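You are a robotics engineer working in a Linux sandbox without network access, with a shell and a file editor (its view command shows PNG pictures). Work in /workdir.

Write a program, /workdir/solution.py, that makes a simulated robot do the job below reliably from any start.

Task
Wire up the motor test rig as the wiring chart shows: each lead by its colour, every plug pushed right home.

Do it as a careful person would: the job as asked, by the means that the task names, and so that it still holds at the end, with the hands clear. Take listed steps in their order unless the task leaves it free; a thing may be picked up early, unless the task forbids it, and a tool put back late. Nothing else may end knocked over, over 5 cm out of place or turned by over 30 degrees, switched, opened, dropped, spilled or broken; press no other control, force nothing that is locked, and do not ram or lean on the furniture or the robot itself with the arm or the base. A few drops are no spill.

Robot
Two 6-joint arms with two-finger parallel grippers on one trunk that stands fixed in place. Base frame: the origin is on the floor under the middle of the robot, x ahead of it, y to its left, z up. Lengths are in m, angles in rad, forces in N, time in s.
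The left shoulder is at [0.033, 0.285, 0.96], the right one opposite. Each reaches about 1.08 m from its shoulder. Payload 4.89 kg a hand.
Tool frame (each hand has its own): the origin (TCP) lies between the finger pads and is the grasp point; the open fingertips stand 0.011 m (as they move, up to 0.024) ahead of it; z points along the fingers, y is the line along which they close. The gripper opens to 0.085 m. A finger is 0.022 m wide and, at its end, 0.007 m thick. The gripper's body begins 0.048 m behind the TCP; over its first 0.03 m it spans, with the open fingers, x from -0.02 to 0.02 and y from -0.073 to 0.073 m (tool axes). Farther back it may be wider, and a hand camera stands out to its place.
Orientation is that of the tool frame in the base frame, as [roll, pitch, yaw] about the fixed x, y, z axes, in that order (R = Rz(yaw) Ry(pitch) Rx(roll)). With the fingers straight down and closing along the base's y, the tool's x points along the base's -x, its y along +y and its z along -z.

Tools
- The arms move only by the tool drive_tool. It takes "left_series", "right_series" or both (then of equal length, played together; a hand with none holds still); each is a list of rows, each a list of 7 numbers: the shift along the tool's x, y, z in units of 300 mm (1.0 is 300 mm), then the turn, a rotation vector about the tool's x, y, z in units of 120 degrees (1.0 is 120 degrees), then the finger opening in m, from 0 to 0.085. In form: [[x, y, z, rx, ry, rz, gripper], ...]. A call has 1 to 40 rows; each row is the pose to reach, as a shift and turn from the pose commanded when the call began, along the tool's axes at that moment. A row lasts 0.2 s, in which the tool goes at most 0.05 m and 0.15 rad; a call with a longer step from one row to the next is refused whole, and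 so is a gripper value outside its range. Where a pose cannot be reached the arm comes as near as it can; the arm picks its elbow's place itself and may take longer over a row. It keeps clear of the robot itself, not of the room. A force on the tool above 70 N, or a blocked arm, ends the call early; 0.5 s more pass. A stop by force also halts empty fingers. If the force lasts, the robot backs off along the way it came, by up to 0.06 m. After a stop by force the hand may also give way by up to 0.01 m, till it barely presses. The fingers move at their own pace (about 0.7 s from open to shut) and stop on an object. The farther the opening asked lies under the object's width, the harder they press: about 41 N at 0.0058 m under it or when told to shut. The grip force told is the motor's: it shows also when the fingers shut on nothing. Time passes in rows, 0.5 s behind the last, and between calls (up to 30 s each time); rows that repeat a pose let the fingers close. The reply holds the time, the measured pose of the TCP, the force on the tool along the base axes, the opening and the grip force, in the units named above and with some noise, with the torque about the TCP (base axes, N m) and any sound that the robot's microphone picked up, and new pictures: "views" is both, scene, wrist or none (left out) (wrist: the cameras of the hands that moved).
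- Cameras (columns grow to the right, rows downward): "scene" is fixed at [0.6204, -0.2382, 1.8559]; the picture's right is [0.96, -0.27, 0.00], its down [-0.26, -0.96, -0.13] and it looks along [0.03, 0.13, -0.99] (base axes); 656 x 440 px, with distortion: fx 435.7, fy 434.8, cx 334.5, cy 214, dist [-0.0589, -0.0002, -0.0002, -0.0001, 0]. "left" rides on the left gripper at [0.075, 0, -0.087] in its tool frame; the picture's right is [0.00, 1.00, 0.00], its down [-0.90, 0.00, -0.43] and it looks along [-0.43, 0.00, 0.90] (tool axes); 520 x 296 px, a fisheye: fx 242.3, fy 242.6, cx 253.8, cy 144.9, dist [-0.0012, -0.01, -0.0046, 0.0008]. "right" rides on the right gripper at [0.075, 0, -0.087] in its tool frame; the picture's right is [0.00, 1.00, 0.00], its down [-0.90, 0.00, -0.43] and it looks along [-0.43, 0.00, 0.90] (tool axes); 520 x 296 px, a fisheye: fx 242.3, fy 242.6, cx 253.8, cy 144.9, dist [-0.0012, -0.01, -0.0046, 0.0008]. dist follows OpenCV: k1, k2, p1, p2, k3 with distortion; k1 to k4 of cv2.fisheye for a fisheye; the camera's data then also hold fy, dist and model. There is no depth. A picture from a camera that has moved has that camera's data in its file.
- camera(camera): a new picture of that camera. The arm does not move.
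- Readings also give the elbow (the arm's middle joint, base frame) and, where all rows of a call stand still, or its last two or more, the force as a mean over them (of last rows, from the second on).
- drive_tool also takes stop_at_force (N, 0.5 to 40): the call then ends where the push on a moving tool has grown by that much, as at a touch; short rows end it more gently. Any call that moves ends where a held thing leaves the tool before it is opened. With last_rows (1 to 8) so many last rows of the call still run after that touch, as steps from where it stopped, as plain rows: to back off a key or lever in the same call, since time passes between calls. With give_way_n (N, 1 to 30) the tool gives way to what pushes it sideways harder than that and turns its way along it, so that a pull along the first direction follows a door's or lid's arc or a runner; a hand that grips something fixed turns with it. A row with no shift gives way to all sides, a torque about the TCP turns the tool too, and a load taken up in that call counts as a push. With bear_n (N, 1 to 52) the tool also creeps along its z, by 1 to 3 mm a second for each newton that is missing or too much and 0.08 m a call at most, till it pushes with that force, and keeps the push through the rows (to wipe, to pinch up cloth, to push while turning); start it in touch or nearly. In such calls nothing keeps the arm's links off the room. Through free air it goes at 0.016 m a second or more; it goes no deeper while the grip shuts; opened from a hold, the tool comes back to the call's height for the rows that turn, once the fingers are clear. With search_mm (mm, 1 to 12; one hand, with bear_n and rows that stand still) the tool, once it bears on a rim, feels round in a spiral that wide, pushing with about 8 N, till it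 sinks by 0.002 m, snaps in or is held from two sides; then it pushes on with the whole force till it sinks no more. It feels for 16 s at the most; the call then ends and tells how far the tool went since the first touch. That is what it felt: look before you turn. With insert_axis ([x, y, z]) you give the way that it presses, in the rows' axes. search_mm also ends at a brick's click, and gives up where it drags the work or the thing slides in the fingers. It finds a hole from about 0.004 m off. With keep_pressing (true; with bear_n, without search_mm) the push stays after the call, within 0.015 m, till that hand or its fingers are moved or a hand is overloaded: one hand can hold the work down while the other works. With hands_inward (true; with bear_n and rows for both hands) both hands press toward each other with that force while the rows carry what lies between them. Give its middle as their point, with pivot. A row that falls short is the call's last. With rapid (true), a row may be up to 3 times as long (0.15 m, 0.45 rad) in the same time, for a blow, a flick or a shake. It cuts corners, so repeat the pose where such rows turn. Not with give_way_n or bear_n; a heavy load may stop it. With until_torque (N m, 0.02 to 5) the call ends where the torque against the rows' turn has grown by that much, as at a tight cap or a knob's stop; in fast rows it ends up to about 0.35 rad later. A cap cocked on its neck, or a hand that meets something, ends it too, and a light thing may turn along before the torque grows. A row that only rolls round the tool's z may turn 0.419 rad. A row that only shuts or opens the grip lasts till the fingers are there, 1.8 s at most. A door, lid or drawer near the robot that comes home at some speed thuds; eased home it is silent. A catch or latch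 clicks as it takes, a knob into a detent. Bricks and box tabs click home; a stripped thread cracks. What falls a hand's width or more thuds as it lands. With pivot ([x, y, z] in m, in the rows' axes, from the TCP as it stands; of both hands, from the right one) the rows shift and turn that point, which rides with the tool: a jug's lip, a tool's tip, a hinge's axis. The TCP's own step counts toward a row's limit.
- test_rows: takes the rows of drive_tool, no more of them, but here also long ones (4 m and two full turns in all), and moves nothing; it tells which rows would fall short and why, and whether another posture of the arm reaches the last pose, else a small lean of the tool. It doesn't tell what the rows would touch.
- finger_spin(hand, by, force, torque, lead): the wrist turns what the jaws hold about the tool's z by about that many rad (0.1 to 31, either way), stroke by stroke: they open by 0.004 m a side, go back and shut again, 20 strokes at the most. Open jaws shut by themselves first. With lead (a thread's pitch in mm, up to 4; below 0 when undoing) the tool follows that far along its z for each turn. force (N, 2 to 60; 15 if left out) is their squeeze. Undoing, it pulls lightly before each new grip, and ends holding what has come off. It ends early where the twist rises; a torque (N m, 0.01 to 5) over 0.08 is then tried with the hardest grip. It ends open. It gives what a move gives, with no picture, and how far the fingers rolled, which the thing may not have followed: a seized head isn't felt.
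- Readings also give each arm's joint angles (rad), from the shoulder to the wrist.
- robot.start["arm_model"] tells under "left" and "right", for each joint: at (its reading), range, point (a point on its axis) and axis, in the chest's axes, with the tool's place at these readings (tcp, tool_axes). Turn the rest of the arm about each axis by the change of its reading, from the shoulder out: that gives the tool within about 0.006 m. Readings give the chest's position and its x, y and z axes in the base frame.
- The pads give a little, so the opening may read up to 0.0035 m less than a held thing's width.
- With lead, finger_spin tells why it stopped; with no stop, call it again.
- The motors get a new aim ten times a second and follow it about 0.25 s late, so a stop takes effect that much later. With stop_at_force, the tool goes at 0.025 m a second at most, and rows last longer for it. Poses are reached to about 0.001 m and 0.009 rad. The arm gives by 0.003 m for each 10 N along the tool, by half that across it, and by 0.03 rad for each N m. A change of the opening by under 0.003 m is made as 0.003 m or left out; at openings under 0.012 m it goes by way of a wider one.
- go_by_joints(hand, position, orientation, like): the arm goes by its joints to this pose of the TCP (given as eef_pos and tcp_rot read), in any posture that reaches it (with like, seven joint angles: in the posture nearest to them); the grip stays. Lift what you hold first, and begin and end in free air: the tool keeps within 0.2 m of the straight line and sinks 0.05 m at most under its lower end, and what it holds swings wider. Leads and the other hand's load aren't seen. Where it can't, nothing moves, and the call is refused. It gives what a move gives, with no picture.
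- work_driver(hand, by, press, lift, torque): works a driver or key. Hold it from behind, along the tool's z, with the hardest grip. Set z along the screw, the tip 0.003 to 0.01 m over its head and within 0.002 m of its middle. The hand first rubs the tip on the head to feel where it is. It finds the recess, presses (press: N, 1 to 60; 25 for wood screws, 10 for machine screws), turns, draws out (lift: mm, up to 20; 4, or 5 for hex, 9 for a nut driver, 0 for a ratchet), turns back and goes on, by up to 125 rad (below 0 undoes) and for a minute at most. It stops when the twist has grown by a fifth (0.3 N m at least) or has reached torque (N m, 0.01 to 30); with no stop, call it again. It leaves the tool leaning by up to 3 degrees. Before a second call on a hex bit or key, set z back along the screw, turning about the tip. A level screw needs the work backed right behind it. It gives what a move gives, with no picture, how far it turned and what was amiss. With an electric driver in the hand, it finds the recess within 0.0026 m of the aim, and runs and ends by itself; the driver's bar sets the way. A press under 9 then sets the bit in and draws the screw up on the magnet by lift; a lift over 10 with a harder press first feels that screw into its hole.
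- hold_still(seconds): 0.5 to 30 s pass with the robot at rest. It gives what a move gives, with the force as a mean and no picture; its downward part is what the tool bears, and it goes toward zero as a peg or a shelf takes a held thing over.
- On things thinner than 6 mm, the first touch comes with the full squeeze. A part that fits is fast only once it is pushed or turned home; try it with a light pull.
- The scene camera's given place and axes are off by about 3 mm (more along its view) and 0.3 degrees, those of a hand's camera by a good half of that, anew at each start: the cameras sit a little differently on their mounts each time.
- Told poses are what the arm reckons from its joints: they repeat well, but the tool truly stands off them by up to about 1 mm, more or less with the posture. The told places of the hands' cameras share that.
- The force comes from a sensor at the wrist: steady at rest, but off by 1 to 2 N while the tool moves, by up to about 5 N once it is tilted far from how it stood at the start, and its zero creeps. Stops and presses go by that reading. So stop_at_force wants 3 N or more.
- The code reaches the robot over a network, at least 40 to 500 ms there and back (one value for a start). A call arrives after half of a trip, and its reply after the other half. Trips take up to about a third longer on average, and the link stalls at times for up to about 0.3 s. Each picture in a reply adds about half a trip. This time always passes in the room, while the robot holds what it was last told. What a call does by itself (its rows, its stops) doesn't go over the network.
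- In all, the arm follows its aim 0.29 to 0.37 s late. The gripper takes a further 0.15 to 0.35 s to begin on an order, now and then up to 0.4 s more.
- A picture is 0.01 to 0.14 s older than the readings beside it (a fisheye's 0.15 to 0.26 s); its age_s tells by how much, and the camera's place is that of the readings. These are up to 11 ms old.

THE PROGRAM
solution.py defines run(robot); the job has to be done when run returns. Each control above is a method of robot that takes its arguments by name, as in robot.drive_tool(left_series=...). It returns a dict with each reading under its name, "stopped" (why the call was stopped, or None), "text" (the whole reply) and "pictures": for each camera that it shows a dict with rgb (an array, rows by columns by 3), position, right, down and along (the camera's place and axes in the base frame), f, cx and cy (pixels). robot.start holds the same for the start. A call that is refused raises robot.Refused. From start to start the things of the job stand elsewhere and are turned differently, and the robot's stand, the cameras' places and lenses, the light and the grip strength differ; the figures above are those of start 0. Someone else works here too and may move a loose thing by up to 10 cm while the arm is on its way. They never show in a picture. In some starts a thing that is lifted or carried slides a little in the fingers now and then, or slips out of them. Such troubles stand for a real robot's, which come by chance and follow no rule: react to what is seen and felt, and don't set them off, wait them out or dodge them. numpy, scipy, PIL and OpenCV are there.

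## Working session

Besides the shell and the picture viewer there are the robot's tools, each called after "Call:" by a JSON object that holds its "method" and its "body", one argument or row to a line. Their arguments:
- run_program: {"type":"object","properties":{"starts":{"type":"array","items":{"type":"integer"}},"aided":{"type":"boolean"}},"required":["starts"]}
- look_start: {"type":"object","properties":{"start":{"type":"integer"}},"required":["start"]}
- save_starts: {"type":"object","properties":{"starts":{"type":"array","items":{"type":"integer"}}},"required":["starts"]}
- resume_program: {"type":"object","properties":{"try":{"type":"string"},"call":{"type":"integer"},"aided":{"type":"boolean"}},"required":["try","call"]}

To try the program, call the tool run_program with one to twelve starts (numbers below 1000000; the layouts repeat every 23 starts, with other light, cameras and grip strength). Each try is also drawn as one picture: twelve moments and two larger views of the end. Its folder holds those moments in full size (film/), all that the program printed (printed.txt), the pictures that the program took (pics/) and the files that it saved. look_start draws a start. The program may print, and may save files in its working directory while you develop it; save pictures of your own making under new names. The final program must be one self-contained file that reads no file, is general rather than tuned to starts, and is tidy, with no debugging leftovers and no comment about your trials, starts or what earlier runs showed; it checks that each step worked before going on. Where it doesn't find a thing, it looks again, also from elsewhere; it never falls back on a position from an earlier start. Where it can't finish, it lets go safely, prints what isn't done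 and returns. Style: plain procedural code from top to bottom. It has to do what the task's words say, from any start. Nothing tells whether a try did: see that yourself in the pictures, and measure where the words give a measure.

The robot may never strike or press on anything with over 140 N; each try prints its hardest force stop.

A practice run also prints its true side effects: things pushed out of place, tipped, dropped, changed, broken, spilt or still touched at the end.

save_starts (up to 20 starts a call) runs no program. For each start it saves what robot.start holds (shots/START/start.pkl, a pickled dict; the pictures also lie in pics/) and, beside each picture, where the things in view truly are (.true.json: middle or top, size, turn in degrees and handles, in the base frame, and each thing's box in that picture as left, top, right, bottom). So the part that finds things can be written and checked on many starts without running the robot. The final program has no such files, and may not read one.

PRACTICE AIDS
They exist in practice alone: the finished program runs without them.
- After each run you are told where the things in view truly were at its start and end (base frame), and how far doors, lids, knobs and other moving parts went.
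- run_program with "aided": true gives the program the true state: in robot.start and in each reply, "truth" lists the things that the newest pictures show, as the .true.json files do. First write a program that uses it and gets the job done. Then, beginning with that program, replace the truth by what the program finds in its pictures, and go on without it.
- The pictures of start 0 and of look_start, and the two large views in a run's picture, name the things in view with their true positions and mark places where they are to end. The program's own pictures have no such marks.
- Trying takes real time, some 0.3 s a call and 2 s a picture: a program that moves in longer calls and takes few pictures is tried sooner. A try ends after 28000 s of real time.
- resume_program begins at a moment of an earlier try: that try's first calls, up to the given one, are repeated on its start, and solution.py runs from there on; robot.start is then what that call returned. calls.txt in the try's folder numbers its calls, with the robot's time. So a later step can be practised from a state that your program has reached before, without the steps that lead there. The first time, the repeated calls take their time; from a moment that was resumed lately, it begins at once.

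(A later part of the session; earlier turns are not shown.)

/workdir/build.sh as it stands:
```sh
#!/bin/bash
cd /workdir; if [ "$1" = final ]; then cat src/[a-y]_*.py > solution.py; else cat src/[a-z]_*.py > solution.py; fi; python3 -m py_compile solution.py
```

```bash
cd /workdir && cat src/f_job.py
```

```text
# ---------------------------------------------------------------- looking round

def facing_rig(w, along, back, up, lean):
    return before_rig(w.rig, along, back, up), tool_axes(w.rig[3], lean)


def raised(w, hand, up=0.16):
    """The hand's pose, lifted to this height above the bench if it is lower."""
    pose = w.aim[hand]
    return shifted(pose, max(0, up - from_rig(w.rig, pose[0])[2]) * UP)


def go_to(w, hand, pose):
    """Bring this hand, ajar, to a pose in free air, and the other one out of its way."""
    other = HANDS[hand == 'left']
    aside = facing_rig(w, {'left': -0.12, 'right': 0.6}[other], 0.33, 0.33, 0)
    there = drive(w, {hand: [raised(w, hand, 0.12), pose], other: [aside]}, {hand: AJAR})
    if there:
        settle(w, hand, pose)
    return there


def look_along_rig(w):
    pics = {hand: [] for hand in HANDS}
    for alongs in ((0.05, 0.39), (0.21, 0.55)):
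        drive(w, {hand: [facing_rig(w, along, 0.07, 0.13, 0.45)] for hand, along in zip(HANDS, alongs)})
        for hand in HANDS:
            pics[hand].append(look(w, hand))
    return pics


def locate_rig(w):
    """Find the rig, and measure it with each hand's own camera."""
    for x, y, z, lean in ((0.66, 0.2, 1.0, 0.55), (0.55, 0.3, 1.1, 0.6), (0.72, 0.17, 1.02, 0.3)):
        drive(w, {hand: [(np.array([x, SIDE[hand] * y, z]), tool_axes(0, lean))] for hand in HANDS})
        far = {hand: look(w, hand) for hand in HANDS}
        w.rig = guess_rig(list(far.values()))
        if w.rig is None:
            continue
        near = look_along_rig(w)
        for hand in HANDS:
            error = mount_error([far[hand], *near[hand]])
            w.mount[hand] += error
            for pic in (far[hand], *near[hand]):
                pic['position'] = pic['position'] + pic['tool'][1] @ error
            rough = fit_rig([far[hand]], w.rig)
            w.rigs[hand] = fit_rig(near[hand], w.rig if rough is None else rough)
        if all(rig is not None for rig in w.rigs.values()):
            w.rig = np.mean(list(w.rigs.values()), axis=0)
            return True
    return False


def read_chart(w):
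    """Read which lead goes to each socket."""
    votes = Counter()
    for alongs, back, up in (((0.16, 0.44), 0.0, 0.27), ((0.05, 0.33), 0.0, 0.27), ((0.25, 0.53), 0.0, 0.27),
                             ((0.1, 0.4), 0.08, 0.25), ((0.2, 0.5), 0.08, 0.3)):
        drive(w, {hand: [raised(w, hand, 0.2), facing_rig(w, along, back, up, 0.9)] for hand, along in zip(HANDS, alongs)})
        for hand in HANDS:
            votes += wire_rows(look(w, hand), w.rig)
        note('chart', votes)
        for wiring, count in votes.most_common(1):
            if count >= max(8, 0.8 * sum(votes.values())):
                w.wiring = wiring
                return True
    return False


def survey(w, turn):
    """Both hands' pictures of the bench from above; each turn has its own places."""
    apart, back, up, lean = ((0.2, 0.13, 0.27, -0.1), (0.3, 0.2, 0.24, 0.05), (0.14, 0.08, 0.24, -0.1))[turn % 3]
    drive(w, {hand: [raised(w, hand), facing_rig(w, 0.3 - SIDE[hand] * apart, back, up, lean)] for hand in HANDS},
          {hand: WIDE for hand in HANDS})
    return [hide(look(w, hand), w.rig, w.plugged) for hand in HANDS]


# ---------------------------------------------------------------- taking a plug

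def grasp_pose(w, hand, plug, lean, ahead=0.0, aside=0.0, up=0.0):
    """The tool's pose with its fingertips just over the bench, on both sides of this plug."""
    R = tool_axes(plug[3], lean)
    bench = w.rigs[hand][2] - SOCKET_HEIGHT
    tip = np.r_[plug[:2], bench + 0.0012 + 0.011 * abs(np.sin(lean))] + axes_of(plug[3]) @ [ahead - 0.002, aside, up]
    return tip - tip_reach(2 * HALF_WIDTH) * R[:, 2], R


def in_the_way(cords, lean, ahead, aside, width):
    """Whether fingers so far apart meet these cords as they come down so far ahead of a plug's middle and aside."""
    x, slope = cords[:, 0] + 0.002 - ahead, cords[:, 2] * np.tan(lean)
    return np.sum((x < 0.012 - np.minimum(slope, 0)) & (x > -0.012 - np.maximum(slope, 0))
                  & (np.abs(cords[:, 1] - aside) < width / 2 + 0.0096)) > 2


def way_in(w, hand, plug, cords, leans, width=AJAR):
    """How the fingers get down to this plug: (lean, ahead, aside, shut), or None.

    They come down at the nearest place that is free of cords; if there is none for them when open, then shut.
    """
    hanging = cords[cords[:, 2] > 0.011]
    entries = sorted(ENTRIES, key=lambda entry: np.abs(entry) @ [1, 1.5] + 0.002 * (entry[0] < 0))
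    leans = [lean for lean in leans if has_room(w, grasp_pose(w, hand, plug, lean))]
    for shut, lean in product((False, True), leans):
        free = (entry for entry in entries if (not in_the_way(hanging, lean, *entry, 0) if shut
                                               else not entry[1] and not in_the_way(cords, lean, *entry, width)))
        for ahead, aside in islice(free, 6):
            poses = [grasp_pose(w, hand, plug, lean, *at) for at in ((ahead, aside), (-0.012, 0))]
            if all(has_room(w, pose) for pose in poses) and can_reach(w, hand, *poses):
                return lean, ahead, aside, shut
    return None


def best_hand(w, index, plug):
    """The hand that is best placed for this plug and socket, and the leans that suit both; none may."""
    options = []
    for hand in HANDS:
        at_socket = {lean: ease(w, hand, facing_rig(w, RING_PLACES[index], 0.022, 0.072, lean)) for lean in PLUG_LEANS}
        leans = [lean for lean in PLUG_LEANS if at_socket[lean] > 0.4 and abs(plug[3]) < 2.3
                 and way_in(w, hand, plug, NO_CORDS, [lean])]
        comfort = min(at_socket[leans[0]], ease(w, hand, grasp_pose(w, hand, plug, leans[0]))) if leans else 0
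        options.append((comfort, hand, leans))
    return max(options)[1:]


def come_down(w, hand, pose):
    return (move(w, hand, shifted(pose, 0.04 * UP), shifted(pose, 0.02 * UP), step=0.02, hold=0)
            and move(w, hand, pose, step=0.003, stop_at_force=7))


def straddle(w, hand, plug, way, width, top):
    """Bring the fingers, so far apart, down on both sides of a plug or cord of this height. Tells whether they got there.

    Cords that cross it are swept off along it. Those that hang over or beside it are spread by coming in shut.
    """
    lean, ahead, aside, shut = way
    w.grip[hand] = 0 if shut else width
    if shut:
        come_down(w, hand, grasp_pose(w, hand, plug, lean, ahead, aside, top))
        if aside and not move(w, hand, grasp_pose(w, hand, plug, lean, ahead, 0, top), step=0.004, stop_at_force=5):
            return False
        set_grip(w, hand, width)
        move(w, hand, grasp_pose(w, hand, plug, lean, ahead), step=0.003, stop_at_force=7)
    else:
        come_down(w, hand, grasp_pose(w, hand, plug, lean, ahead))
    short = w.aim[hand][0][2] - grasp_pose(w, hand, plug, lean)[0][2]
    note('short', round(short, 4))
    sweep = [grasp_pose(w, hand, plug, lean, x, 0, short) for x in (-0.006 * np.sign(ahead), 0)]
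    return short < 0.0055 and (not ahead or move(w, hand, *sweep, step=0.004, stop_at_force=5))


def go_up(w, hand):
    set_grip(w, hand, AJAR)
    move(w, hand, raised(w, hand, 0.12))


def holds_plug(w, hand):
    """Whether the fingers are shut on a plug, by its flats or by its edges."""
    return any(abs(opening(w, hand) - width) < 0.001 for width in (2 * HALF_WIDTH, 2.8 * HALF_WIDTH))


def free_pin(w, hand, plug, cords):
    """Draw the held plug back if its pin lies under these cords, or may lie under the plugs in the rig."""
    tip = placed(plug, np.array([HALF_LENGTH + PIN, 0, 0]))
    over = (cords[:, 0] < HALF_LENGTH + PIN + 0.005) & (np.abs(cords[:, 1]) < 0.016)
    note('free', over.sum(), from_rig(w.rig, tip)[1].round(3))
    if over.sum() > 2 or from_rig(w.rig, tip)[1] < 0.055:
        out = heading(plug[3])[0] + heading(w.rig[3])[0]
        move(w, hand, shifted(w.aim[hand], 0.002 * UP - 0.028 * out / np.linalg.norm(out)), step=0.004, stop_at_force=5)


def take(w, hand, colour, plug, leans, pics):
    """Take this plug by its sides. Tells 'held', 'blocked' or 'missed'."""
    if not go_to(w, hand, shifted(grasp_pose(w, hand, plug, leans[0]), 0.1 * UP)):
        return 'blocked'
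    high = hide(look(w, hand), w.rig, w.plugged)
    seen, overlap = fit_plug([high], colour, plug, [0.01, 0.01, 0.001, 0.3, 0.01])
    report(w, 'high', hand, colour, seen, overlap)
    if overlap < 0.55 or np.linalg.norm(seen[:3] - plug[:3]) > 0.008:
        return 'missed'
    plug = np.r_[seen[:2], w.rigs[hand][2] - SOCKET_HEIGHT + HALF_WIDTH, seen[3], 0]
    cords = cords_near([high, *pics], colour, plug)
    way = way_in(w, hand, plug, cords, leans)
    note('way', way and np.round(way, 3).tolist(), len(cords))
    if way is None or not straddle(w, hand, plug, way, AJAR, 2 * HALF_WIDTH):
        return 'blocked'
    low = look(w, hand)
    seen, overlap = fit_plug([low], colour, plug, [0.01, 0.01, 0.0001, 0.3, 0.003])
    report(w, 'down', hand, colour, seen, overlap)
    seen = seen if overlap > 0.7 else plug
    top = placed(seen, box(np.linspace(-0.011, 0.007, 10), (-0.004, 0, 0.004), [HALF_WIDTH]))
    note('off', (axes_of(plug[3]).T @ (seen[:3] - plug[:3])).round(4), in_all([low], [lead_share(low, colour)], top[None]).sum())
    if overlap < 0.25 or np.linalg.norm(seen[:3] - plug[:3]) > 0.006:
        return 'missed'
    if in_all([low], [lead_share(low, colour)], top[None]).sum() > 2:
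        return 'blocked'
    set_grip(w, hand, 0)
    if holds_plug(w, hand):
        p, R = tool_pose(w, hand)
        middle = seen[:3] + (opening(w, hand) / 2 - HALF_WIDTH) * UP
        w.held = R.T @ (middle - p) * [1, 0, 1], yaw_and_lean(R)[1]
        free_pin(w, hand, plug, cords[cords[:, 0] > way[1] + 0.01])
    return 'held' if holds_plug(w, hand) else 'missed'


def tool_for(w, plug):
    """The tool's pose that puts the held plug at this pose."""
    offset, lean = w.held
    R = tool_axes(plug[3], lean)
    return plug[:3] - R @ offset, R


def held_plug(w, hand):
    p, R = tool_pose(w, hand)
    yaw, lean = yaw_and_lean(R)
    return np.r_[p + R @ w.held[0], yaw, lean - w.held[1]]


# ---------------------------------------------------------------- plugging in

def carry(w, hand, index):
    """Bring the held plug over all the cords to before its socket."""
    rig, start = w.rigs[hand], w.aim[hand]
    lifted = shifted(start, 0.095 * UP)
    near = tool_for(w, in_socket(rig, index, -0.012))
    over = shifted(tool_for(w, in_socket(rig, index, -0.03)), 0.05 * UP)
    tethered = any(w.wiring[i] == w.wiring[index] for i in w.plugged)
    guard = {'stop_at_force': 12} if tethered else {}
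    if not move(w, hand, lifted, over, near, step=0.02, **guard):
        if holds_plug(w, hand):
            put_down(w, hand, start)
        return False
    settle(w, hand, near)
    return holds_plug(w, hand)


def sits_right(w, hand, colour):
    """Whether the held plug has about kept its place in the fingers; a small slide along them is allowed for."""
    expected = held_plug(w, hand)
    seen, overlap = fit_plug([look(w, hand)], colour, expected, [0.01, 0.001, 0.0002, 0.02, 0.005])
    report(w, 'front', hand, colour, seen, overlap)
    if overlap < 0.75:
        return True
    ahead = heading(expected[3])[0]
    slide = (seen[:3] - expected[:3]) @ ahead
    w.held = w.held[0] + tool_pose(w, hand)[1].T @ (slide * ahead), w.held[1]
    return abs(slide) < 0.0065


def depth(w, hand):
    """How deep the held plug's pin stands behind the rig's face."""
    return HALF_LENGTH + PIN - from_rig(w.rigs[hand], held_plug(w, hand)[:3])[1]


def push(w, hand, to, newtons):
    """Push the held plug straight on to this depth, or till it resists so much; then keep up a light push."""
    ahead = heading(w.rigs[hand][3])[0]
    free = move(w, hand, shifted(w.aim[hand], (to - depth(w, hand)) * ahead), step=0.0015, stop_at_force=newtons)
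    note('push', to, newtons, free, 'depth', round(depth(w, hand) * 1000, 1), force(w, hand).round(1), w.sounds)
    if free and np.linalg.norm(force(w, hand)) > 12:
        move(w, hand, tool_pose(w, hand))
    elif not free and to > PIN:
        move(w, hand, shifted(w.aim[hand], 0.003 * ahead), step=0.0015)


def feel_in(w, hand):
    """Get the pin's tip into the socket before it."""
    push(w, hand, 0.007, 10)
    if -0.004 < depth(w, hand) < 0.003:
        axis = w.aim[hand][1].T @ heading(w.rigs[hand][3])[0]
        move(w, hand, w.aim[hand], bear_n=10, search_mm=5, insert_axis=axis.tolist())
        w.aim[hand] = tool_pose(w, hand)
        note('searched', round(depth(w, hand) * 1000, 1), force(w, hand).round(1))
    return depth(w, hand) >= 0.003


def grip_at_rig(w, hand, index, gap):
    """Take a plug that stands out of its socket by this gap."""
    lean = PLUG_LEANS[0]
    w.held = tool_axes(0, lean).T @ [0.002, 0, 0.002] + [0, 0, tip_reach(2 * HALF_WIDTH)], lean
    pose = tool_for(w, in_socket(w.rigs[hand], index, PIN - gap))
    return (go_to(w, hand, shifted(pose, 0.05 * UP)) and come_down(w, hand, pose)
            and set_grip(w, hand, 0) and holds_plug(w, hand))


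def push_home(w, hand, index, forces=(28, 38)):
    """Push the held plug till it snaps home, let go, and look. One that still stands out is taken again.

    The view of the plug at home is noted: from the same place, the least slide shows later.
    """
    w.sounds.discard('snap')
    for newtons in forces:
        push(w, hand, PIN + 0.0045 * newtons / 10, min(newtons + 6, 40))
        if 'snap' not in w.sounds and depth(w, hand) < 0.013:
            return False
        set_grip(w, hand, AJAR)
        view = shifted(w.aim[hand], 0.06 * UP)
        move(w, hand, view, step=0.02)
        gap = gap_at(look(w, hand), w.wiring[index], w.rigs[hand], index)
        report(w, f'gap {gap}', hand, w.wiring[index], in_socket(w.rigs[hand], index), 0)
        if gap is None:
            w.views[index] = []
            return 'snap' in w.sounds
        if gap < 0.003 and ('snap' in w.sounds or newtons > 30):
            w.views[index] = [(hand, view, gap + 0.0006)]
            return True
        if newtons == forces[-1] or not grip_at_rig(w, hand, index, gap):
            break
    return False


def inspect(w, index):
    """Look at a socket from close by, and push home a plug that stands out. Tells 'home', 'pushed' or 'open'."""
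    others = [(HANDS[int(RING_PLACES[index] > 0.3)], facing_rig(w, RING_PLACES[index] + aside, back, 0.135, 0.25), -1)
              for aside, back in ((0, 0.025), (-0.03, 0.05), (0.03, 0.0))]
    for hand, pose, limit in w.views.pop(index, []) + others:
        go_to(w, hand, pose)
        gap = gap_at(look(w, hand), w.wiring[index], w.rigs[hand], index)
        report(w, f'inspect {index} {gap} {limit}', hand, w.wiring[index], in_socket(w.rigs[hand], index), 0)
        if gap is not None and gap < limit:
            w.views[index] = [(hand, pose, limit)]
            return 'home'
        if gap is not None:
            home = grip_at_rig(w, hand, index, gap) and push_home(w, hand, index, (38, 40))
            give_back(w, hand, index, [])
            return 'pushed' if home else 'open'
    return 'open'


def check_plugs(w):
    """Inspect all the plugs in the rig, and all again after one has been pushed."""
    w.sounds.discard('pop')
    for _ in range(3):
        states = {index: inspect(w, index) for index in sorted(w.plugged)}
        w.plugged = {index for index, state in states.items() if state != 'open'}
        if 'pushed' not in states.values():
            return


# ---------------------------------------------------------------- making room

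def good_places(w, room, index, points):
    """How well a loose plug for this socket would lie at these points: clear of cords and rig, and near the socket."""
    along, back, _ = from_rig(w.rig, points)
    return (np.minimum(room_at(w, room, points), 0.04) - 0.15 * np.maximum(np.abs(along - RING_PLACES[index]), 0.1)
            - 0.4 * np.maximum(np.abs(back - 0.15), 0.025))


def stretch(w, index, points):
    """How far these points lie from the lead's other end, where that is plugged in; else 0."""
    ends = [in_socket(w.rig, i, -0.015)[:3] for i in w.plugged - {index} if w.wiring[i] == w.wiring[index]]
    return np.max([np.linalg.norm(points - end, axis=-1) for end in ends] + [0 * points[..., 0]], axis=0)


def put_down(w, hand, pose):
    move(w, hand, shifted(pose, max(0.04, w.aim[hand][0][2] - pose[0][2]) * UP), step=0.02, stop_at_force=12)
    come_down(w, hand, pose)
    go_up(w, hand)


def give_back(w, hand, index, pics):
    """Leave the socket. A plug that is still held is drawn back and laid on a free place of the bench."""
    if not holds_plug(w, hand):
        return go_up(w, hand)
    rig, lean = w.rigs[hand], w.held[1]
    places = before_rig(rig, *box(RING_PLACES[index] + np.arange(-0.1, 0.101, 0.01), np.arange(0.1, 0.2, 0.01), [0]).T)
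    score = good_places(w, room_map(w, pics, w.wiring[index]), index, places) - (stretch(w, index, places) > 0.36)
    poses = [shifted(grasp_pose(w, hand, np.r_[place, rig[3], 0], lean), 0.002 * UP) for place in places[np.argsort(-score)]]
    out = shifted(w.aim[hand], -0.035 * heading(rig[3])[0])
    move(w, hand, out, shifted(out, 0.03 * UP), step=0.005)
    put_down(w, hand, next((pose for pose in poses if can_reach(w, hand, pose)), poses[0]))


def rate_pulls(w, index, room, plug, hold, far):
    """The pulls from a hold so far along the lead from the plug, the best first: (score, hold and plug after it).

    The plug goes along with a near hold, and only trails after a far one.
    """
    pulls = np.array([r * heading(a)[0] for r in (0.05, 0.08, 0.11, 0.14) for a in np.arange(24) * np.pi / 12])
    ends, arm = hold[:3] + pulls, plug[:3] - hold[:3]
    trailing = (arm - pulls) * np.minimum(1, np.linalg.norm(arm) / np.linalg.norm(arm - pulls, axis=1))[:, None]
    places = ends + arm + (trailing - arm) * np.clip((far - 0.06) / 0.05, 0, 1)
    along, back, _ = from_rig(w.rig, ends)
    fit = ((back > 0.09) & (back < BENCH_DEPTH + 0.07) & (along > -0.1) & (along < 0.7)
           & (from_rig(w.rig, places)[1] < 0.2) & (np.linalg.norm(places - plug[:3], axis=1) > 0.04)
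           & (pulls @ arm < 0.25 * far * np.linalg.norm(pulls, axis=1) + 1e-6)
           & (stretch(w, index, ends) <= max(stretch(w, index, hold[:3]), CORD_LENGTH - 0.04 - far)))
    way = hold[:3] + np.linspace(0.1, 1, 20)[:, None, None] * pulls
    hanging = (room_at(w, room, way) < 0.014) & (from_rig(w.rig, way)[1] < 0.16)
    whim = 0.002 * min(w.tries[index], 6) * (w.chance.normal() + w.chance.normal(size=len(ends)))
    scores = (good_places(w, room, index, places) + np.interp(room_at(w, room, hold[:3]), [0.012, 0.021], [0, 0.04])
              - 0.15 * far - 0.02 * hanging.any(axis=0) + whim)
    return [(scores[k], np.r_[ends[k], hold[3:]], np.r_[places[k], plug[3:]]) for k in np.argsort(-scores) if fit[k]]


def plan_tug(w, index, plug, pics, by_its_body):
    """How to pull this plug to a better place by its lead: the hand, its hold, its way in and the shift; or None.

    Other cords round the hold are heeded once the pictures include a close one.
    """
    colour = w.wiring[index]
    cord = trace_cord(pics, colour, plug, 50)
    room = room_map(w, pics, colour, np.r_[np.linspace(2 * plug[:3] - cord[0], cord[0], 8), cord])
    holds = [(plug, 0.0)] if by_its_body else []
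    for k in range(3, len(cord) - 2, 2):
        x, y, _ = cord[k - 2] - cord[k + 2]
        if on_bench(w.rig, cord[k]):
            holds.append((np.r_[cord[k, :2], plug[2], np.arctan(y / (x + 1e-9)), 0], 0.031 + k * LINK))
    rated = [(hold, rate_pulls(w, index, room, plug, hold, far)) for hold, far in holds]
    for hold, options in sorted((r for r in rated if r[1]), key=lambda r: -r[1][0][0]):
        cords = cords_near(pics, colour, hold) if len(pics) > len(HANDS) else NO_CORDS
        ways = [(hand, way_in(w, hand, hold, cords, CORD_LEANS, AJAR if hold is plug else NARROW)) for hand in HANDS]
        ways = [(ease(w, hand, grasp_pose(w, hand, hold, way[0])) - abs(way[0]), hand, way) for hand, way in ways if way]
        for (_, hand, way), (score, end, after) in product(sorted(ways)[::-1], options[:16]):
            path = [grasp_pose(w, hand, pose, way[0]) for pose in np.linspace(hold, end, 5)]
            if (all(has_room(w, pose) for pose in path) and can_reach(w, hand, path[-1])
                    and (w.tries[index] % 3 == 2 or best_hand(w, index, after)[1])):
                note('tug', hand, way[0], hold.round(3), end.round(3), 'after', after.round(3), round(score, 3), len(cord), np.round(way, 3))
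                return hand, hold, way, end[:3] - hold[:3]
    return None


def draw_out(w, index, plug, pics, by_its_body=False):
    """Pull a plug that cannot be taken where it lies to a better place."""
    for closer in (True, False):
        tug = plan_tug(w, index, plug, pics, by_its_body)
        if tug is None:
            return
        hand, hold, way, pull = tug
        if not go_to(w, hand, grasp_pose(w, hand, hold, way[0], up=0.1)):
            return
        if closer:
            pics = [hide(look(w, hand), w.rig, w.plugged), *pics]
    if straddle(w, hand, hold, way, *((AJAR, 2 * HALF_WIDTH) if hold is plug else (NARROW, 0.009))):
        start = w.aim[hand]
        move(w, hand, shifted(start, -0.004 * UP), step=0.0006, stop_at_force=4)
        set_grip(w, hand, 0)
        note('cord', opening(w, hand))
        if opening(w, hand) < HALF_WIDTH or hold is plug and holds_plug(w, hand):
            lifted = shifted(start, 0.005 * UP)
            move(w, hand, lifted, shifted(lifted, pull), step=0.004, stop_at_force=5)
    go_up(w, hand)


def seek(w, index, pics):
    """Find a plug that does not show on the bench: it is in its socket, or where its cord goes out of sight."""
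    if inspect(w, index) != 'open':
        w.plugged.add(index)
        return
    ends = [end for end in cord_ends(w, pics, w.wiring[index]) if not 0 < stretch(w, index, end[:3]) < 0.07]
    note('ends', np.round(ends, 3).tolist())
    if ends:
        draw_out(w, index, ends[w.chance.integers(min(len(ends), 1 + w.tries[index]))], pics)


# ---------------------------------------------------------------- the job

def connect(w, index, plug, pics):
    """One try at bringing this plug into this socket."""
    colour = w.wiring[index]
    hand, leans = best_hand(w, index, plug)
    result = take(w, hand, colour, plug, leans, pics) if leans else 'blocked'
    note('take', result, leans)
    if result != 'held':
        go_up(w, hand)
        if result == 'blocked' or w.tries[index] % 3 == 2:
            draw_out(w, index, plug, pics, by_its_body=not leans and abs(plug[3]) < 1.5 and w.tries[index] % 2 == 0)
        return
    if carry(w, hand, index) and sits_right(w, hand, colour) and feel_in(w, hand) and push_home(w, hand, index):
        w.plugged.add(index)
    else:
        give_back(w, hand, index, pics)


def wire_up(w):
    """Fill the sockets one by one, till a last look finds every plug home."""
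    setbacks = 0
    for _ in range(ROUNDS):
        pics = survey(w, setbacks)
        waiting = open_sockets(w)
        plugs = pair_up(w, {colour: loose_plugs(pics, colour, w.rig) for colour in {w.wiring[i] for i in waiting}})
        note('ROUND', _, 'missing', set(waiting) - set(plugs), 'tries', dict(w.tries))
        if plugs:
            index = next_socket(w, plugs)
            note('socket', index, w.wiring[index], plugs[index].round(3))
            connect(w, index, plugs[index], pics)
            w.tries[index] += 1
        elif setbacks % 3 == 2:
            index = min(waiting, key=lambda i: w.tries[i])
            seek(w, index, pics)
            w.tries[index] += 1
        setbacks = setbacks + 1 if open_sockets(w) == waiting else 0
        if not open_sockets(w) or 'pop' in w.sounds:
            check_plugs(w)
        if not open_sockets(w):
            return


def run(robot):
    w = SimpleNamespace(robot=robot, now=robot.start, rig=None, rigs={}, wiring=None, plugged=set(), tries=Counter(),
                        held=None, sounds=set(), views={}, chance=np.random.default_rng(0), grip={hand: WIDE for hand in HANDS},
                        mount={hand: np.zeros(3) for hand in HANDS})
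    w.aim = {hand: tool_pose(w, hand) for hand in HANDS}
    if not locate_rig(w):
        print('Nothing is wired: the rig was not found.')
        return
    note('rig', w.rigs, w.mount)
    if not read_chart(w):
        print('Nothing is wired: the chart could not be read.')
        return
    wire_up(w)
    drive(w, {hand: [raised(w, hand, 0.28)] for hand in HANDS}, {hand: WIDE for hand in HANDS})
    for index in open_sockets(w):
        print(f'Not done: socket {index + 1} from the left lacks its {w.wiring[index]} plug.')
    if not open_sockets(w):
        print('All ten plugs are home.')
```

```bash
cd /workdir && ./build.sh && cp -r src src_v5 && ls runs | tail -5
```

```text
012_start133
012_start135
012_start136
013_start123
014_start118
```

Call:
{"method": "run_program", "body": {
  "starts": [145,146,158,141,147,148,151,155,159,149,153,156],
  "aided": true
}}

```text
start 145: the program ran to its end; ended at 555 s after 291 calls; force stops 0; side effects: none; picture: runs/015_start145/film.png
truly, at the start (base frame, m): red lead middle [0.652, 0.336, 0.743]; red plug middle [0.777, 0.295, 0.747], turned -124.0 degrees; red plug middle [0.737, 0.235, 0.747], turned -124.0 degrees; yellow lead middle [0.663, 0.08, 0.743]; yellow plug middle [0.788, 0.121, 0.747], turned -88.0 degrees; yellow plug middle [0.791, 0.049, 0.747], turned -88.0 degrees; black lead middle [0.645, -0.125, 0.743]; black plug middle [0.743, -0.037, 0.747], turned -64.0 degrees; black plug middle [0.774, -0.101, 0.747], turned -64.0 degrees; green lead middle [0.65, -0.317, 0.743]; green plug middle [0.743, -0.224, 0.747], turned -61.0 degrees; green plug middle [0.778, -0.287, 0.747], turned -61.0 degrees; blue lead middle [0.667, -0.362, 0.744]; blue plug middle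 [0.797, -0.344, 0.747], turned -97.0 degrees; blue plug middle [0.788, -0.416, 0.747], turned -97.0 degrees
truly, at the end (base frame, m): red lead middle [0.731, 0.144, 0.763]; red plug middle [0.854, 0.192, 0.792], turned -90.0 degrees; red plug middle [0.854, 0.101, 0.792], turned -90.0 degrees; yellow lead middle [0.764, 0.073, 0.767]; yellow plug middle [0.854, 0.248, 0.792], turned -90.0 degrees; yellow plug middle [0.854, -0.102, 0.792], turned -90.0 degrees; black lead middle [0.76, -0.126, 0.766]; black plug middle [0.854, 0.045, 0.792], turned -89.0 degrees; black plug middle [0.854, -0.297, 0.792], turned -90.0 degrees; green lead middle [0.762, -0.183, 0.765]; green plug middle [0.854, -0.011, 0.792], turned -90.0 degrees; green plug middle [0.854, -0.351, 0.792], turned -90.0 degrees; blue lead middle [0.734, -0.205, 0.758]; blue plug middle [0.854, -0.158, 0.792], turned -90.0 degrees; blue plug middle [0.854, -0.243, 0.792], turned -90.0 degrees; radio tuning knob middle [0.531, 0.701, 0.906], turned to 0.0 degrees (shut 0.0, open 270.0)
truly, parts that move: radio tuning knob turns from 0 (shut) to 270 (open) degrees: 0 at the start, 0 to 0 on the way, 0 at the end
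All ten plugs are home.

start 146: the program ran to its end; ended at 464 s after 234 calls; force stops 0; side effects: none; picture: runs/015_start146/film.png
truly, at the start (base frame, m): red lead middle [0.622, 0.306, 0.743]; red plug middle [0.749, 0.272, 0.747], turned -121.0 degrees; red plug middle [0.713, 0.21, 0.747], turned -121.0 degrees; yellow lead middle [0.658, -0.009, 0.744]; yellow plug middle [0.766, 0.067, 0.747], turned -71.0 degrees; yellow plug middle [0.79, -0.001, 0.747], turned -71.0 degrees; black lead middle [0.665, -0.123, 0.743]; black plug middle [0.782, -0.063, 0.747], turned -79.0 degrees; black plug middle [0.796, -0.134, 0.747], turned -79.0 degrees; green lead middle [0.614, -0.283, 0.742]; green plug middle [0.732, -0.224, 0.747], turned -80.0 degrees; green plug middle [0.745, -0.295, 0.747], turned -80.0 degrees; blue lead middle [0.672, -0.363, 0.744]; blue plug middle [0.803, -0.372, 0.747], turned -109.0 degrees; blue plug middle [0.779, -0.44, 0.747], turned -109.0 degrees
truly, at the end (base frame, m): red lead middle [0.731, 0.094, 0.763]; red plug middle [0.854, 0.142, 0.792], turned -90.0 degrees; red plug middle [0.854, 0.051, 0.792], turned -90.0 degrees; yellow lead middle [0.764, 0.023, 0.766]; yellow plug middle [0.854, 0.198, 0.792], turned -90.0 degrees; yellow plug middle [0.854, -0.152, 0.792], turned -90.0 degrees; black lead middle [0.762, -0.175, 0.764]; black plug middle [0.854, -0.005, 0.792], turned -90.0 degrees; black plug middle [0.854, -0.347, 0.792], turned -90.0 degrees; green lead middle [0.765, -0.231, 0.759]; green plug middle [0.854, -0.061, 0.792], turned -90.0 degrees; green plug middle [0.854, -0.401, 0.792], turned -90.0 degrees; blue lead middle [0.732, -0.255, 0.761]; blue plug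 middle [0.854, -0.208, 0.792], turned -90.0 degrees; blue plug middle [0.854, -0.293, 0.792], turned -90.0 degrees
truly, parts that move: radio tuning knob turns from 0 (shut) to 270 (open) degrees: 0 at the start, 0 to 0 on the way, 0 at the end
All ten plugs are home.

start 158: the program ran to its end; ended at 693 s after 286 calls; force stops 0; side effects: none; picture: runs/015_start158/film.png
truly, at the start (base frame, m): red lead middle [0.646, 0.238, 0.743]; red plug middle [0.769, 0.286, 0.747], turned -85.0 degrees; red plug middle [0.776, 0.214, 0.747], turned -85.0 degrees; yellow lead middle [0.618, 0.018, 0.743]; yellow plug middle [0.724, 0.103, 0.747], turned -69.0 degrees; yellow plug middle [0.744, 0.032, 0.747], turned -64.0 degrees; black lead middle [0.687, -0.106, 0.744]; black plug middle [0.818, -0.071, 0.747], turned -84.0 degrees; black plug middle [0.811, -0.143, 0.747], turned -93.0 degrees; green lead middle [0.643, -0.255, 0.743]; green plug middle [0.773, -0.22, 0.747], turned -93.0 degrees; green plug middle [0.769, -0.291, 0.747], turned -97.0 degrees; blue lead middle [0.638, -0.338, 0.744]; blue plug middle [0.765, -0.374, 0.747], turned -122.0 degrees; blue plug middle [0.728, -0.436, 0.747], turned -121.0 degrees
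truly, at the end (base frame, m): red lead middle [0.731, 0.149, 0.762]; red plug middle [0.854, 0.192, 0.792], turned -90.0 degrees; red plug middle [0.854, 0.101, 0.792], turned -90.0 degrees; yellow lead middle [0.764, 0.074, 0.769]; yellow plug middle [0.854, 0.248, 0.792], turned -90.0 degrees; yellow plug middle [0.854, -0.102, 0.792], turned -90.0 degrees; black lead middle [0.764, -0.133, 0.764]; black plug middle [0.854, 0.045, 0.792], turned 132.0 degrees; black plug middle [0.854, -0.297, 0.792], turned -90.0 degrees; green lead middle [0.761, -0.182, 0.763]; green plug middle [0.854, -0.011, 0.792], turned -90.0 degrees; green plug middle [0.854, -0.351, 0.792], turned -90.0 degrees; blue lead middle [0.731, -0.198, 0.763]; blue plug middle [0.854, -0.158, 0.792], turned -90.0 degrees; blue plug middle [0.854, -0.243, 0.792], turned -90.0 degrees
All ten plugs are home.

start 141: the program ran to its end; ended at 483 s after 258 calls; force stops 0; side effects: none; picture: runs/015_start141/film.png
truly, at the start (base frame, m): red lead middle [0.605, 0.211, 0.743]; red plug middle [0.686, 0.315, 0.747], turned -53.0 degrees; red plug middle [0.729, 0.257, 0.747], turned -54.0 degrees; yellow lead middle [0.657, 0.178, 0.743]; yellow plug middle [0.784, 0.145, 0.747], turned -119.0 degrees; yellow plug middle [0.749, 0.083, 0.747], turned -118.0 degrees; black lead middle [0.67, -0.063, 0.744]; black plug middle [0.787, -0.003, 0.747], turned -78.0 degrees; black plug middle [0.802, -0.073, 0.747], turned -78.0 degrees; green lead middle [0.609, -0.132, 0.742]; green plug middle [0.741, -0.129, 0.747], turned -105.0 degrees; green plug middle [0.723, -0.198, 0.747], turned -105.0 degrees; blue lead middle [0.641, -0.47, 0.743]; blue plug middle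 [0.725, -0.368, 0.747], turned -55.0 degrees; blue plug middle [0.766, -0.427, 0.747], turned -55.0 degrees
truly, at the end (base frame, m): red lead middle [0.732, 0.148, 0.761]; red plug middle [0.854, 0.192, 0.792], turned -90.0 degrees; red plug middle [0.854, 0.101, 0.792], turned -90.0 degrees; yellow lead middle [0.764, 0.074, 0.768]; yellow plug middle [0.854, 0.248, 0.792], turned -90.0 degrees; yellow plug middle [0.854, -0.102, 0.792], turned -90.0 degrees; black lead middle [0.763, -0.126, 0.761]; black plug middle [0.854, 0.045, 0.792], turned -90.0 degrees; black plug middle [0.854, -0.297, 0.792], turned -90.0 degrees; green lead middle [0.765, -0.18, 0.758]; green plug middle [0.854, -0.011, 0.792], turned -90.0 degrees; green plug middle [0.854, -0.351, 0.792], turned -90.0 degrees; blue lead middle [0.731, -0.198, 0.763]; blue plug middle [0.854, -0.158, 0.792], turned -90.0 degrees; blue plug middle [0.854, -0.243, 0.792], turned -90.0 degrees
truly, parts that move: radio tuning knob turns from 0 (shut) to 270 (open) degrees: 0 at the start, 0 to 0 on the way, 0 at the end
All ten plugs are home.

start 147: the program ran to its end; ended at 442 s after 220 calls; force stops 0; side effects: none; picture: runs/015_start147/film.png
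truly, at the start (base frame, m): red lead middle [0.595, 0.269, 0.742]; red plug middle [0.706, 0.339, 0.747], turned -74.0 degrees; red plug middle [0.727, 0.27, 0.747], turned -74.0 degrees; yellow lead middle [0.665, 0.083, 0.743]; yellow plug middle [0.779, 0.149, 0.747], turned -76.0 degrees; yellow plug middle [0.796, 0.079, 0.747], turned -76.0 degrees; black lead middle [0.681, -0.118, 0.743]; black plug middle [0.802, -0.066, 0.747], turned -84.0 degrees; black plug middle [0.811, -0.137, 0.747], turned -83.0 degrees; green lead middle [0.666, -0.184, 0.744]; green plug middle [0.794, -0.2, 0.747], turned -113.0 degrees; green plug middle [0.77, -0.267, 0.747], turned -107.0 degrees; blue lead middle [0.664, -0.457, 0.743]; blue plug middle [0.771, -0.38, 0.747], turned -70.0 degrees; blue plug middle [0.795, -0.447, 0.747], turned -70.0 degrees
truly, at the end (base frame, m): red lead middle [0.731, 0.144, 0.763]; red plug middle [0.854, 0.192, 0.792], turned -90.0 degrees; red plug middle [0.854, 0.101, 0.792], turned -90.0 degrees; yellow lead middle [0.764, 0.072, 0.767]; yellow plug middle [0.854, 0.248, 0.792], turned -90.0 degrees; yellow plug middle [0.854, -0.102, 0.792], turned -90.0 degrees; black lead middle [0.764, -0.126, 0.76]; black plug middle [0.854, 0.045, 0.792], turned -90.0 degrees; black plug middle [0.854, -0.297, 0.792], turned -90.0 degrees; green lead middle [0.763, -0.182, 0.76]; green plug middle [0.854, -0.011, 0.792], turned -90.0 degrees; green plug middle [0.854, -0.351, 0.792], turned -90.0 degrees; blue lead middle [0.731, -0.198, 0.763]; blue plug middle [0.854, -0.158, 0.792], turned -90.0 degrees; blue plug middle [0.854, -0.243, 0.792], turned -90.0 degrees
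truly, parts that move: radio tuning knob turns from 0 (shut) to 270 (open) degrees: 0 at the start, 0 to 0 on the way, 0 at the end
All ten plugs are home.

start 148: the program ran to its end; ended at 510 s after 244 calls; force stops 0; side effects: none; picture: runs/015_start148/film.png
truly, at the start (base frame, m): red lead middle [0.642, 0.312, 0.743]; red plug middle [0.759, 0.373, 0.747], turned -78.0 degrees; red plug middle [0.773, 0.301, 0.747], turned -77.0 degrees; yellow lead middle [0.674, 0.199, 0.743]; yellow plug middle [0.802, 0.223, 0.747], turned -93.0 degrees; yellow plug middle [0.799, 0.151, 0.747], turned -92.0 degrees; black lead middle [0.636, -0.056, 0.743]; black plug middle [0.731, 0.036, 0.747], turned -62.0 degrees; black plug middle [0.765, -0.028, 0.747], turned -62.0 degrees; green lead middle [0.607, -0.241, 0.742]; green plug middle [0.706, -0.155, 0.747], turned -65.0 degrees; green plug middle [0.737, -0.22, 0.747], turned -66.0 degrees; blue lead middle [0.658, -0.297, 0.744]; blue plug middle [0.789, -0.32, 0.747], turned -115.0 degrees; blue plug middle [0.757, -0.385, 0.747], turned -115.0 degrees
truly, at the end (base frame, m): red lead middle [0.729, 0.152, 0.763]; red plug middle [0.854, 0.192, 0.792], turned -90.0 degrees; red plug middle [0.854, 0.101, 0.792], turned -90.0 degrees; yellow lead middle [0.764, 0.073, 0.763]; yellow plug middle [0.854, 0.248, 0.792], turned -89.0 degrees; yellow plug middle [0.854, -0.102, 0.792], turned -91.0 degrees; black lead middle [0.76, -0.126, 0.767]; black plug middle [0.854, 0.045, 0.792], turned -90.0 degrees; black plug middle [0.854, -0.297, 0.792], turned -90.0 degrees; green lead middle [0.765, -0.182, 0.759]; green plug middle [0.854, -0.011, 0.792], turned -90.0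 degrees; green plug middle [0.854, -0.351, 0.792], turned -90.0 degrees; blue lead middle [0.733, -0.2, 0.759]; blue plug middle [0.854, -0.158, 0.792], turned -90.0 degrees; blue plug middle [0.854, -0.243, 0.792], turned -90.0 degrees
All ten plugs are home.

start 151: the program ran to its end; ended at 491 s after 244 calls; force stops 0; side effects: none; picture: runs/015_start151/film.png
truly, at the start (base frame, m): red lead middle [0.716, 0.328, 0.743]; red plug middle [0.841, 0.37, 0.747], turned -87.0 degrees; red plug middle [0.845, 0.298, 0.747], turned -87.0 degrees; yellow lead middle [0.662, 0.084, 0.743]; yellow plug middle [0.79, 0.053, 0.747], turned -119.0 degrees; yellow plug middle [0.755, -0.009, 0.747], turned -119.0 degrees; black lead middle [0.673, -0.103, 0.743]; black plug middle [0.798, -0.06, 0.747], turned -87.0 degrees; black plug middle [0.802, -0.132, 0.747], turned -87.0 degrees; green lead middle [0.649, -0.253, 0.743]; green plug middle [0.767, -0.196, 0.747], turned -80.0 degrees; green plug middle [0.78, -0.267, 0.747], turned -80.0 degrees; blue lead middle [0.649, -0.435, 0.743]; blue plug middle [0.772, -0.388, 0.747], turned -85.0 degrees; blue plug middle [0.778, -0.459, 0.747], turned -85.0 degrees; radio tuning knob middle [0.531, 0.651, 0.906], turned to 0.0 degrees (shut 0.0, open 270.0)
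truly, at the end (base frame, m): red lead middle [0.749, 0.087, 0.767]; red plug middle [0.854, 0.051, 0.792], turned -90.0 degrees; red plug middle [0.854, 0.142, 0.792], turned -90.0 degrees; yellow lead middle [0.764, 0.023, 0.767]; yellow plug middle [0.854, 0.198, 0.792], turned -90.0 degrees; yellow plug middle [0.854, -0.152, 0.792], turned -90.0 degrees; black lead middle [0.761, -0.175, 0.766]; black plug middle [0.854, -0.005, 0.792], turned -90.0 degrees; black plug middle [0.854, -0.347, 0.792], turned -90.0 degrees; green lead middle [0.764, -0.231, 0.759]; green plug middle [0.854, -0.061, 0.792], turned -90.0 degrees; green plug middle [0.854, -0.401, 0.792], turned -90.0 degrees; blue lead middle [0.732, -0.242, 0.762]; blue plug middle [0.854, -0.208, 0.792], turned -90.0 degrees; blue plug middle [0.854, -0.293, 0.792], turned -90.0 degrees
truly, parts that move: radio tuning knob turns from 0 (shut) to 270 (open) degrees: 0 at the start, 0 to 0 on the way, 0 at the end
All ten plugs are home.

start 155: the program ran to its end; ended at 691 s after 409 calls; force stops 0; side effects: none; picture: runs/015_start155/film.png
truly, at the start (base frame, m): red lead middle [0.638, 0.34, 0.743]; red plug middle [0.762, 0.296, 0.747], turned -126.0 degrees; red plug middle [0.72, 0.237, 0.747], turned -126.0 degrees; yellow lead middle [0.65, 0.047, 0.743]; yellow plug middle [0.752, 0.13, 0.747], turned -66.0 degrees; yellow plug middle [0.781, 0.064, 0.747], turned -66.0 degrees; black lead middle [0.688, -0.075, 0.743]; black plug middle [0.813, -0.033, 0.747], turned -87.0 degrees; black plug middle [0.816, -0.105, 0.747], turned -87.0 degrees; green lead middle [0.625, -0.216, 0.743]; green plug middle [0.747, -0.168, 0.747], turned -85.0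 degrees; green plug middle [0.754, -0.24, 0.747], turned -85.0 degrees; blue lead middle [0.683, -0.457, 0.743]; blue plug middle [0.782, -0.371, 0.747], turned -65.0 degrees; blue plug middle [0.813, -0.436, 0.747], turned -65.0 degrees
truly, at the end (base frame, m): red lead middle [0.731, 0.144, 0.763]; red plug middle [0.854, 0.192, 0.792], turned -90.0 degrees; red plug middle [0.854, 0.101, 0.792], turned -90.0 degrees; yellow lead middle [0.764, 0.073, 0.766]; yellow plug middle [0.854, 0.248, 0.792], turned -90.0 degrees; yellow plug middle [0.854, -0.102, 0.792], turned -90.0 degrees; black lead middle [0.766, -0.126, 0.758]; black plug middle [0.854, 0.045, 0.792], turned -90.0 degrees; black plug middle [0.854, -0.297, 0.792], turned -90.0 degrees; green lead middle [0.763, -0.182, 0.76]; green plug middle [0.854, -0.011, 0.792], turned -90.0 degrees; green plug middle [0.854, -0.351, 0.792], turned -90.0 degrees; blue lead middle [0.731, -0.198, 0.763]; blue plug middle [0.854, -0.158, 0.792], turned -90.0 degrees; blue plug middle [0.854, -0.243, 0.792], turned -90.0 degrees
All ten plugs are home.

start 159: the program ran to its end; ended at 442 s after 221 calls; force stops 0; side effects: none; picture: runs/015_start159/film.png
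truly, at the start (base frame, m): red lead middle [0.681, 0.329, 0.743]; red plug middle [0.79, 0.403, 0.747], turned -71.0 degrees; red plug middle [0.813, 0.335, 0.747], turned -71.0 degrees; yellow lead middle [0.67, 0.19, 0.744]; yellow plug middle [0.802, 0.187, 0.747], turned -105.0 degrees; yellow plug middle [0.781, 0.118, 0.747], turned -107.0 degrees; black lead middle [0.656, -0.087, 0.745]; black plug middle [0.771, -0.008, 0.747], turned -70.0 degrees; black plug middle [0.796, -0.076, 0.747], turned -70.0 degrees; green lead middle [0.593, -0.127, 0.742]; green plug middle [0.723, -0.145, 0.747], turned -114.0 degrees; green plug middle [0.694, -0.211, 0.747], turned -114.0 degrees; blue lead middle [0.67, -0.227, 0.743]; blue plug middle [0.795, -0.271, 0.747], turned -125.0 degrees; blue plug middle [0.753, -0.33, 0.747], turned -125.0 degrees
truly, at the end (base frame, m): red lead middle [0.731, 0.144, 0.763]; red plug middle [0.854, 0.192, 0.792], turned -90.0 degrees; red plug middle [0.854, 0.101, 0.792], turned -90.0 degrees; yellow lead middle [0.763, 0.072, 0.77]; yellow plug middle [0.854, 0.248, 0.792], turned -90.0 degrees; yellow plug middle [0.854, -0.102, 0.792], turned -90.0 degrees; black lead middle [0.754, -0.126, 0.769]; black plug middle [0.854, 0.045, 0.792], turned -90.0 degrees; black plug middle [0.854, -0.297, 0.792], turned -90.0 degrees; green lead middle [0.758, -0.18, 0.769]; green plug middle [0.854, -0.011, 0.792], turned -90.0 degrees; green plug middle [0.854, -0.351, 0.792], turned -90.0 degrees; blue lead middle [0.733, -0.198, 0.76]; blue plug middle [0.854, -0.158, 0.792], turned -90.0 degrees; blue plug middle [0.854, -0.243, 0.792], turned -90.0 degrees
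truly, parts that move: radio tuning knob turns from 0 (shut) to 270 (open) degrees: 0 at the start, 0 to 0 on the way, 0 at the end
All ten plugs are home.

start 149: the program ran to its end; ended at 526 s after 221 calls; force stops 0; side effects: none; picture: runs/015_start149/film.png
truly, at the start (base frame, m): red lead middle [0.677, 0.347, 0.743]; red plug middle [0.809, 0.348, 0.747], turned -105.0 degrees; red plug middle [0.79, 0.279, 0.747], turned -105.0 degrees; yellow lead middle [0.637, 0.114, 0.744]; yellow plug middle [0.765, 0.153, 0.747], turned -88.0 degrees; yellow plug middle [0.763, 0.077, 0.747], turned -91.0 degrees; black lead middle [0.66, 0.017, 0.743]; black plug middle [0.789, -0.006, 0.747], turned -116.0 degrees; black plug middle [0.757, -0.071, 0.747], turned -116.0 degrees; green lead middle [0.608, -0.242, 0.742]; green plug middle [0.712, -0.161, 0.747], turned -68.0 degrees; green plug middle [0.739, -0.228, 0.747], turned -68.0 degrees; blue lead middle [0.537, -0.365, 0.728]; blue plug middle [0.663, -0.337, 0.747], turned -93.0 degrees; blue plug middle [0.659, -0.408, 0.747], turned -93.0 degrees
truly, at the end (base frame, m): red lead middle [0.731, 0.144, 0.763]; red plug middle [0.854, 0.192, 0.792], turned -90.0 degrees; red plug middle [0.854, 0.101, 0.792], turned -90.0 degrees; yellow lead middle [0.763, 0.073, 0.769]; yellow plug middle [0.854, 0.248, 0.792], turned -90.0 degrees; yellow plug middle [0.854, -0.102, 0.792], turned -90.0 degrees; black lead middle [0.759, -0.126, 0.767]; black plug middle [0.854, 0.045, 0.792], turned -90.0 degrees; black plug middle [0.854, -0.297, 0.792], turned -90.0 degrees; green lead middle [0.763, -0.182, 0.76]; green plug middle [0.854, -0.011, 0.792], turned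 -90.0 degrees; green plug middle [0.854, -0.351, 0.792], turned -90.0 degrees; blue lead middle [0.731, -0.2, 0.762]; blue plug middle [0.854, -0.158, 0.792], turned -90.0 degrees; blue plug middle [0.854, -0.243, 0.792], turned -90.0 degrees
All ten plugs are home.

start 153: the program ran to its end; ended at 606 s after 301 calls; force stops 0; side effects: none; picture: runs/015_start153/film.png
truly, at the start (base frame, m): red lead middle [0.604, 0.195, 0.742]; red plug middle [0.719, 0.263, 0.747], turned -75.0 degrees; red plug middle [0.732, 0.193, 0.747], turned -76.0 degrees; yellow lead middle [0.65, 0.065, 0.744]; yellow plug middle [0.774, 0.113, 0.747], turned -82.0 degrees; yellow plug middle [0.779, 0.041, 0.747], turned -87.0 degrees; black lead middle [0.649, -0.102, 0.743]; black plug middle [0.765, -0.04, 0.747], turned -78.0 degrees; black plug middle [0.781, -0.11, 0.747], turned -78.0 degrees; green lead middle [0.675, -0.301, 0.743]; green plug middle [0.793, -0.24, 0.747], turned -79.0 degrees; green plug middle [0.807, -0.311, 0.747], turned -79.0 degrees; blue lead middle [0.667, -0.346, 0.744]; blue plug middle [0.793, -0.386, 0.747], turned -123.0 degrees; blue plug middle [0.753, -0.446, 0.747], turned -122.0 degrees
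truly, at the end (base frame, m): red lead middle [0.731, 0.094, 0.763]; red plug middle [0.854, 0.142, 0.792], turned -90.0 degrees; red plug middle [0.854, 0.051, 0.792], turned -90.0 degrees; yellow lead middle [0.764, 0.023, 0.767]; yellow plug middle [0.854, 0.198, 0.792], turned -90.0 degrees; yellow plug middle [0.854, -0.152, 0.792], turned -90.0 degrees; black lead middle [0.759, -0.176, 0.768]; black plug middle [0.854, -0.005, 0.792], turned -90.0 degrees; black plug middle [0.854, -0.347, 0.792], turned -90.0 degrees; green lead middle [0.763, -0.231, 0.761]; green plug middle [0.854, -0.061, 0.792], turned -90.0 degrees; green plug middle [0.854, -0.401, 0.792], turned -90.0 degrees; blue lead middle [0.731, -0.253, 0.761]; blue plug middle [0.854, -0.208, 0.792], turned -90.0 degrees; blue plug middle [0.854, -0.293, 0.792], turned -90.0 degrees; wiring chart middle [1.142, -0.154, 0.873], turned -93.0 degrees
truly, parts that move: radio tuning knob turns from 0 (shut) to 270 (open) degrees: 0 at the start, 0 to 0 on the way, 0 at the end
All ten plugs are home.

start 156: the program ran to its end; ended at 736 s after 387 calls; force stops 0; side effects: none; picture: runs/015_start156/film.png
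truly, at the start (base frame, m): red lead middle [0.689, 0.3, 0.743]; red plug middle [0.82, 0.311, 0.747], turned -101.0 degrees; red plug middle [0.806, 0.241, 0.747], turned -101.0 degrees; yellow lead middle [0.675, 0.024, 0.743]; yellow plug middle [0.805, 0.047, 0.747], turned -96.0 degrees; yellow plug middle [0.798, -0.025, 0.747], turned -96.0 degrees; black lead middle [0.672, -0.142, 0.743]; black plug middle [0.801, -0.117, 0.747], turned -95.0 degrees; black plug middle [0.795, -0.189, 0.747], turned -95.0 degrees; green lead middle [0.656, -0.343, 0.743]; green plug middle [0.761, -0.263, 0.747], turned -69.0 degrees; green plug middle [0.787, -0.33, 0.747], turned -69.0 degrees; blue lead middle [0.713, -0.582, 0.742]; blue plug middle [0.805, -0.483, 0.747], turned -51.0 degrees; blue plug middle [0.85, -0.539, 0.747], turned -51.0 degrees
truly, at the end (base frame, m): red lead middle [0.731, 0.092, 0.763]; red plug middle [0.854, 0.142, 0.792], turned -90.0 degrees; red plug middle [0.854, 0.051, 0.792], turned -90.0 degrees; yellow lead middle [0.761, 0.022, 0.774]; yellow plug middle [0.854, 0.198, 0.792], turned -90.0 degrees; yellow plug middle [0.854, -0.152, 0.792], turned -90.0 degrees; black lead middle [0.648, -0.08, 0.735]; black plug middle [0.854, -0.005, 0.792], turned -89.0 degrees; black plug middle [0.569, -0.129, 0.576], turned -162.0 degrees; green lead middle [0.76, -0.231, 0.766]; green plug middle [0.854, -0.061, 0.792], turned -90.0 degrees; green plug middle [0.854, -0.401, 0.792], turned -90.0 degrees; blue lead middle [0.724, -0.236, 0.764]; blue plug middle [0.854, -0.208, 0.792], turned -90.0 degrees; blue plug middle [0.854, -0.293, 0.792], turned -90.0 degrees
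truly, parts that move: radio tuning knob turns from 0 (shut) to 270 (open) degrees: 0 at the start, 0 to 0 on the way, 0 at the end
Not done: socket 9 from the left lacks its black plug.
```

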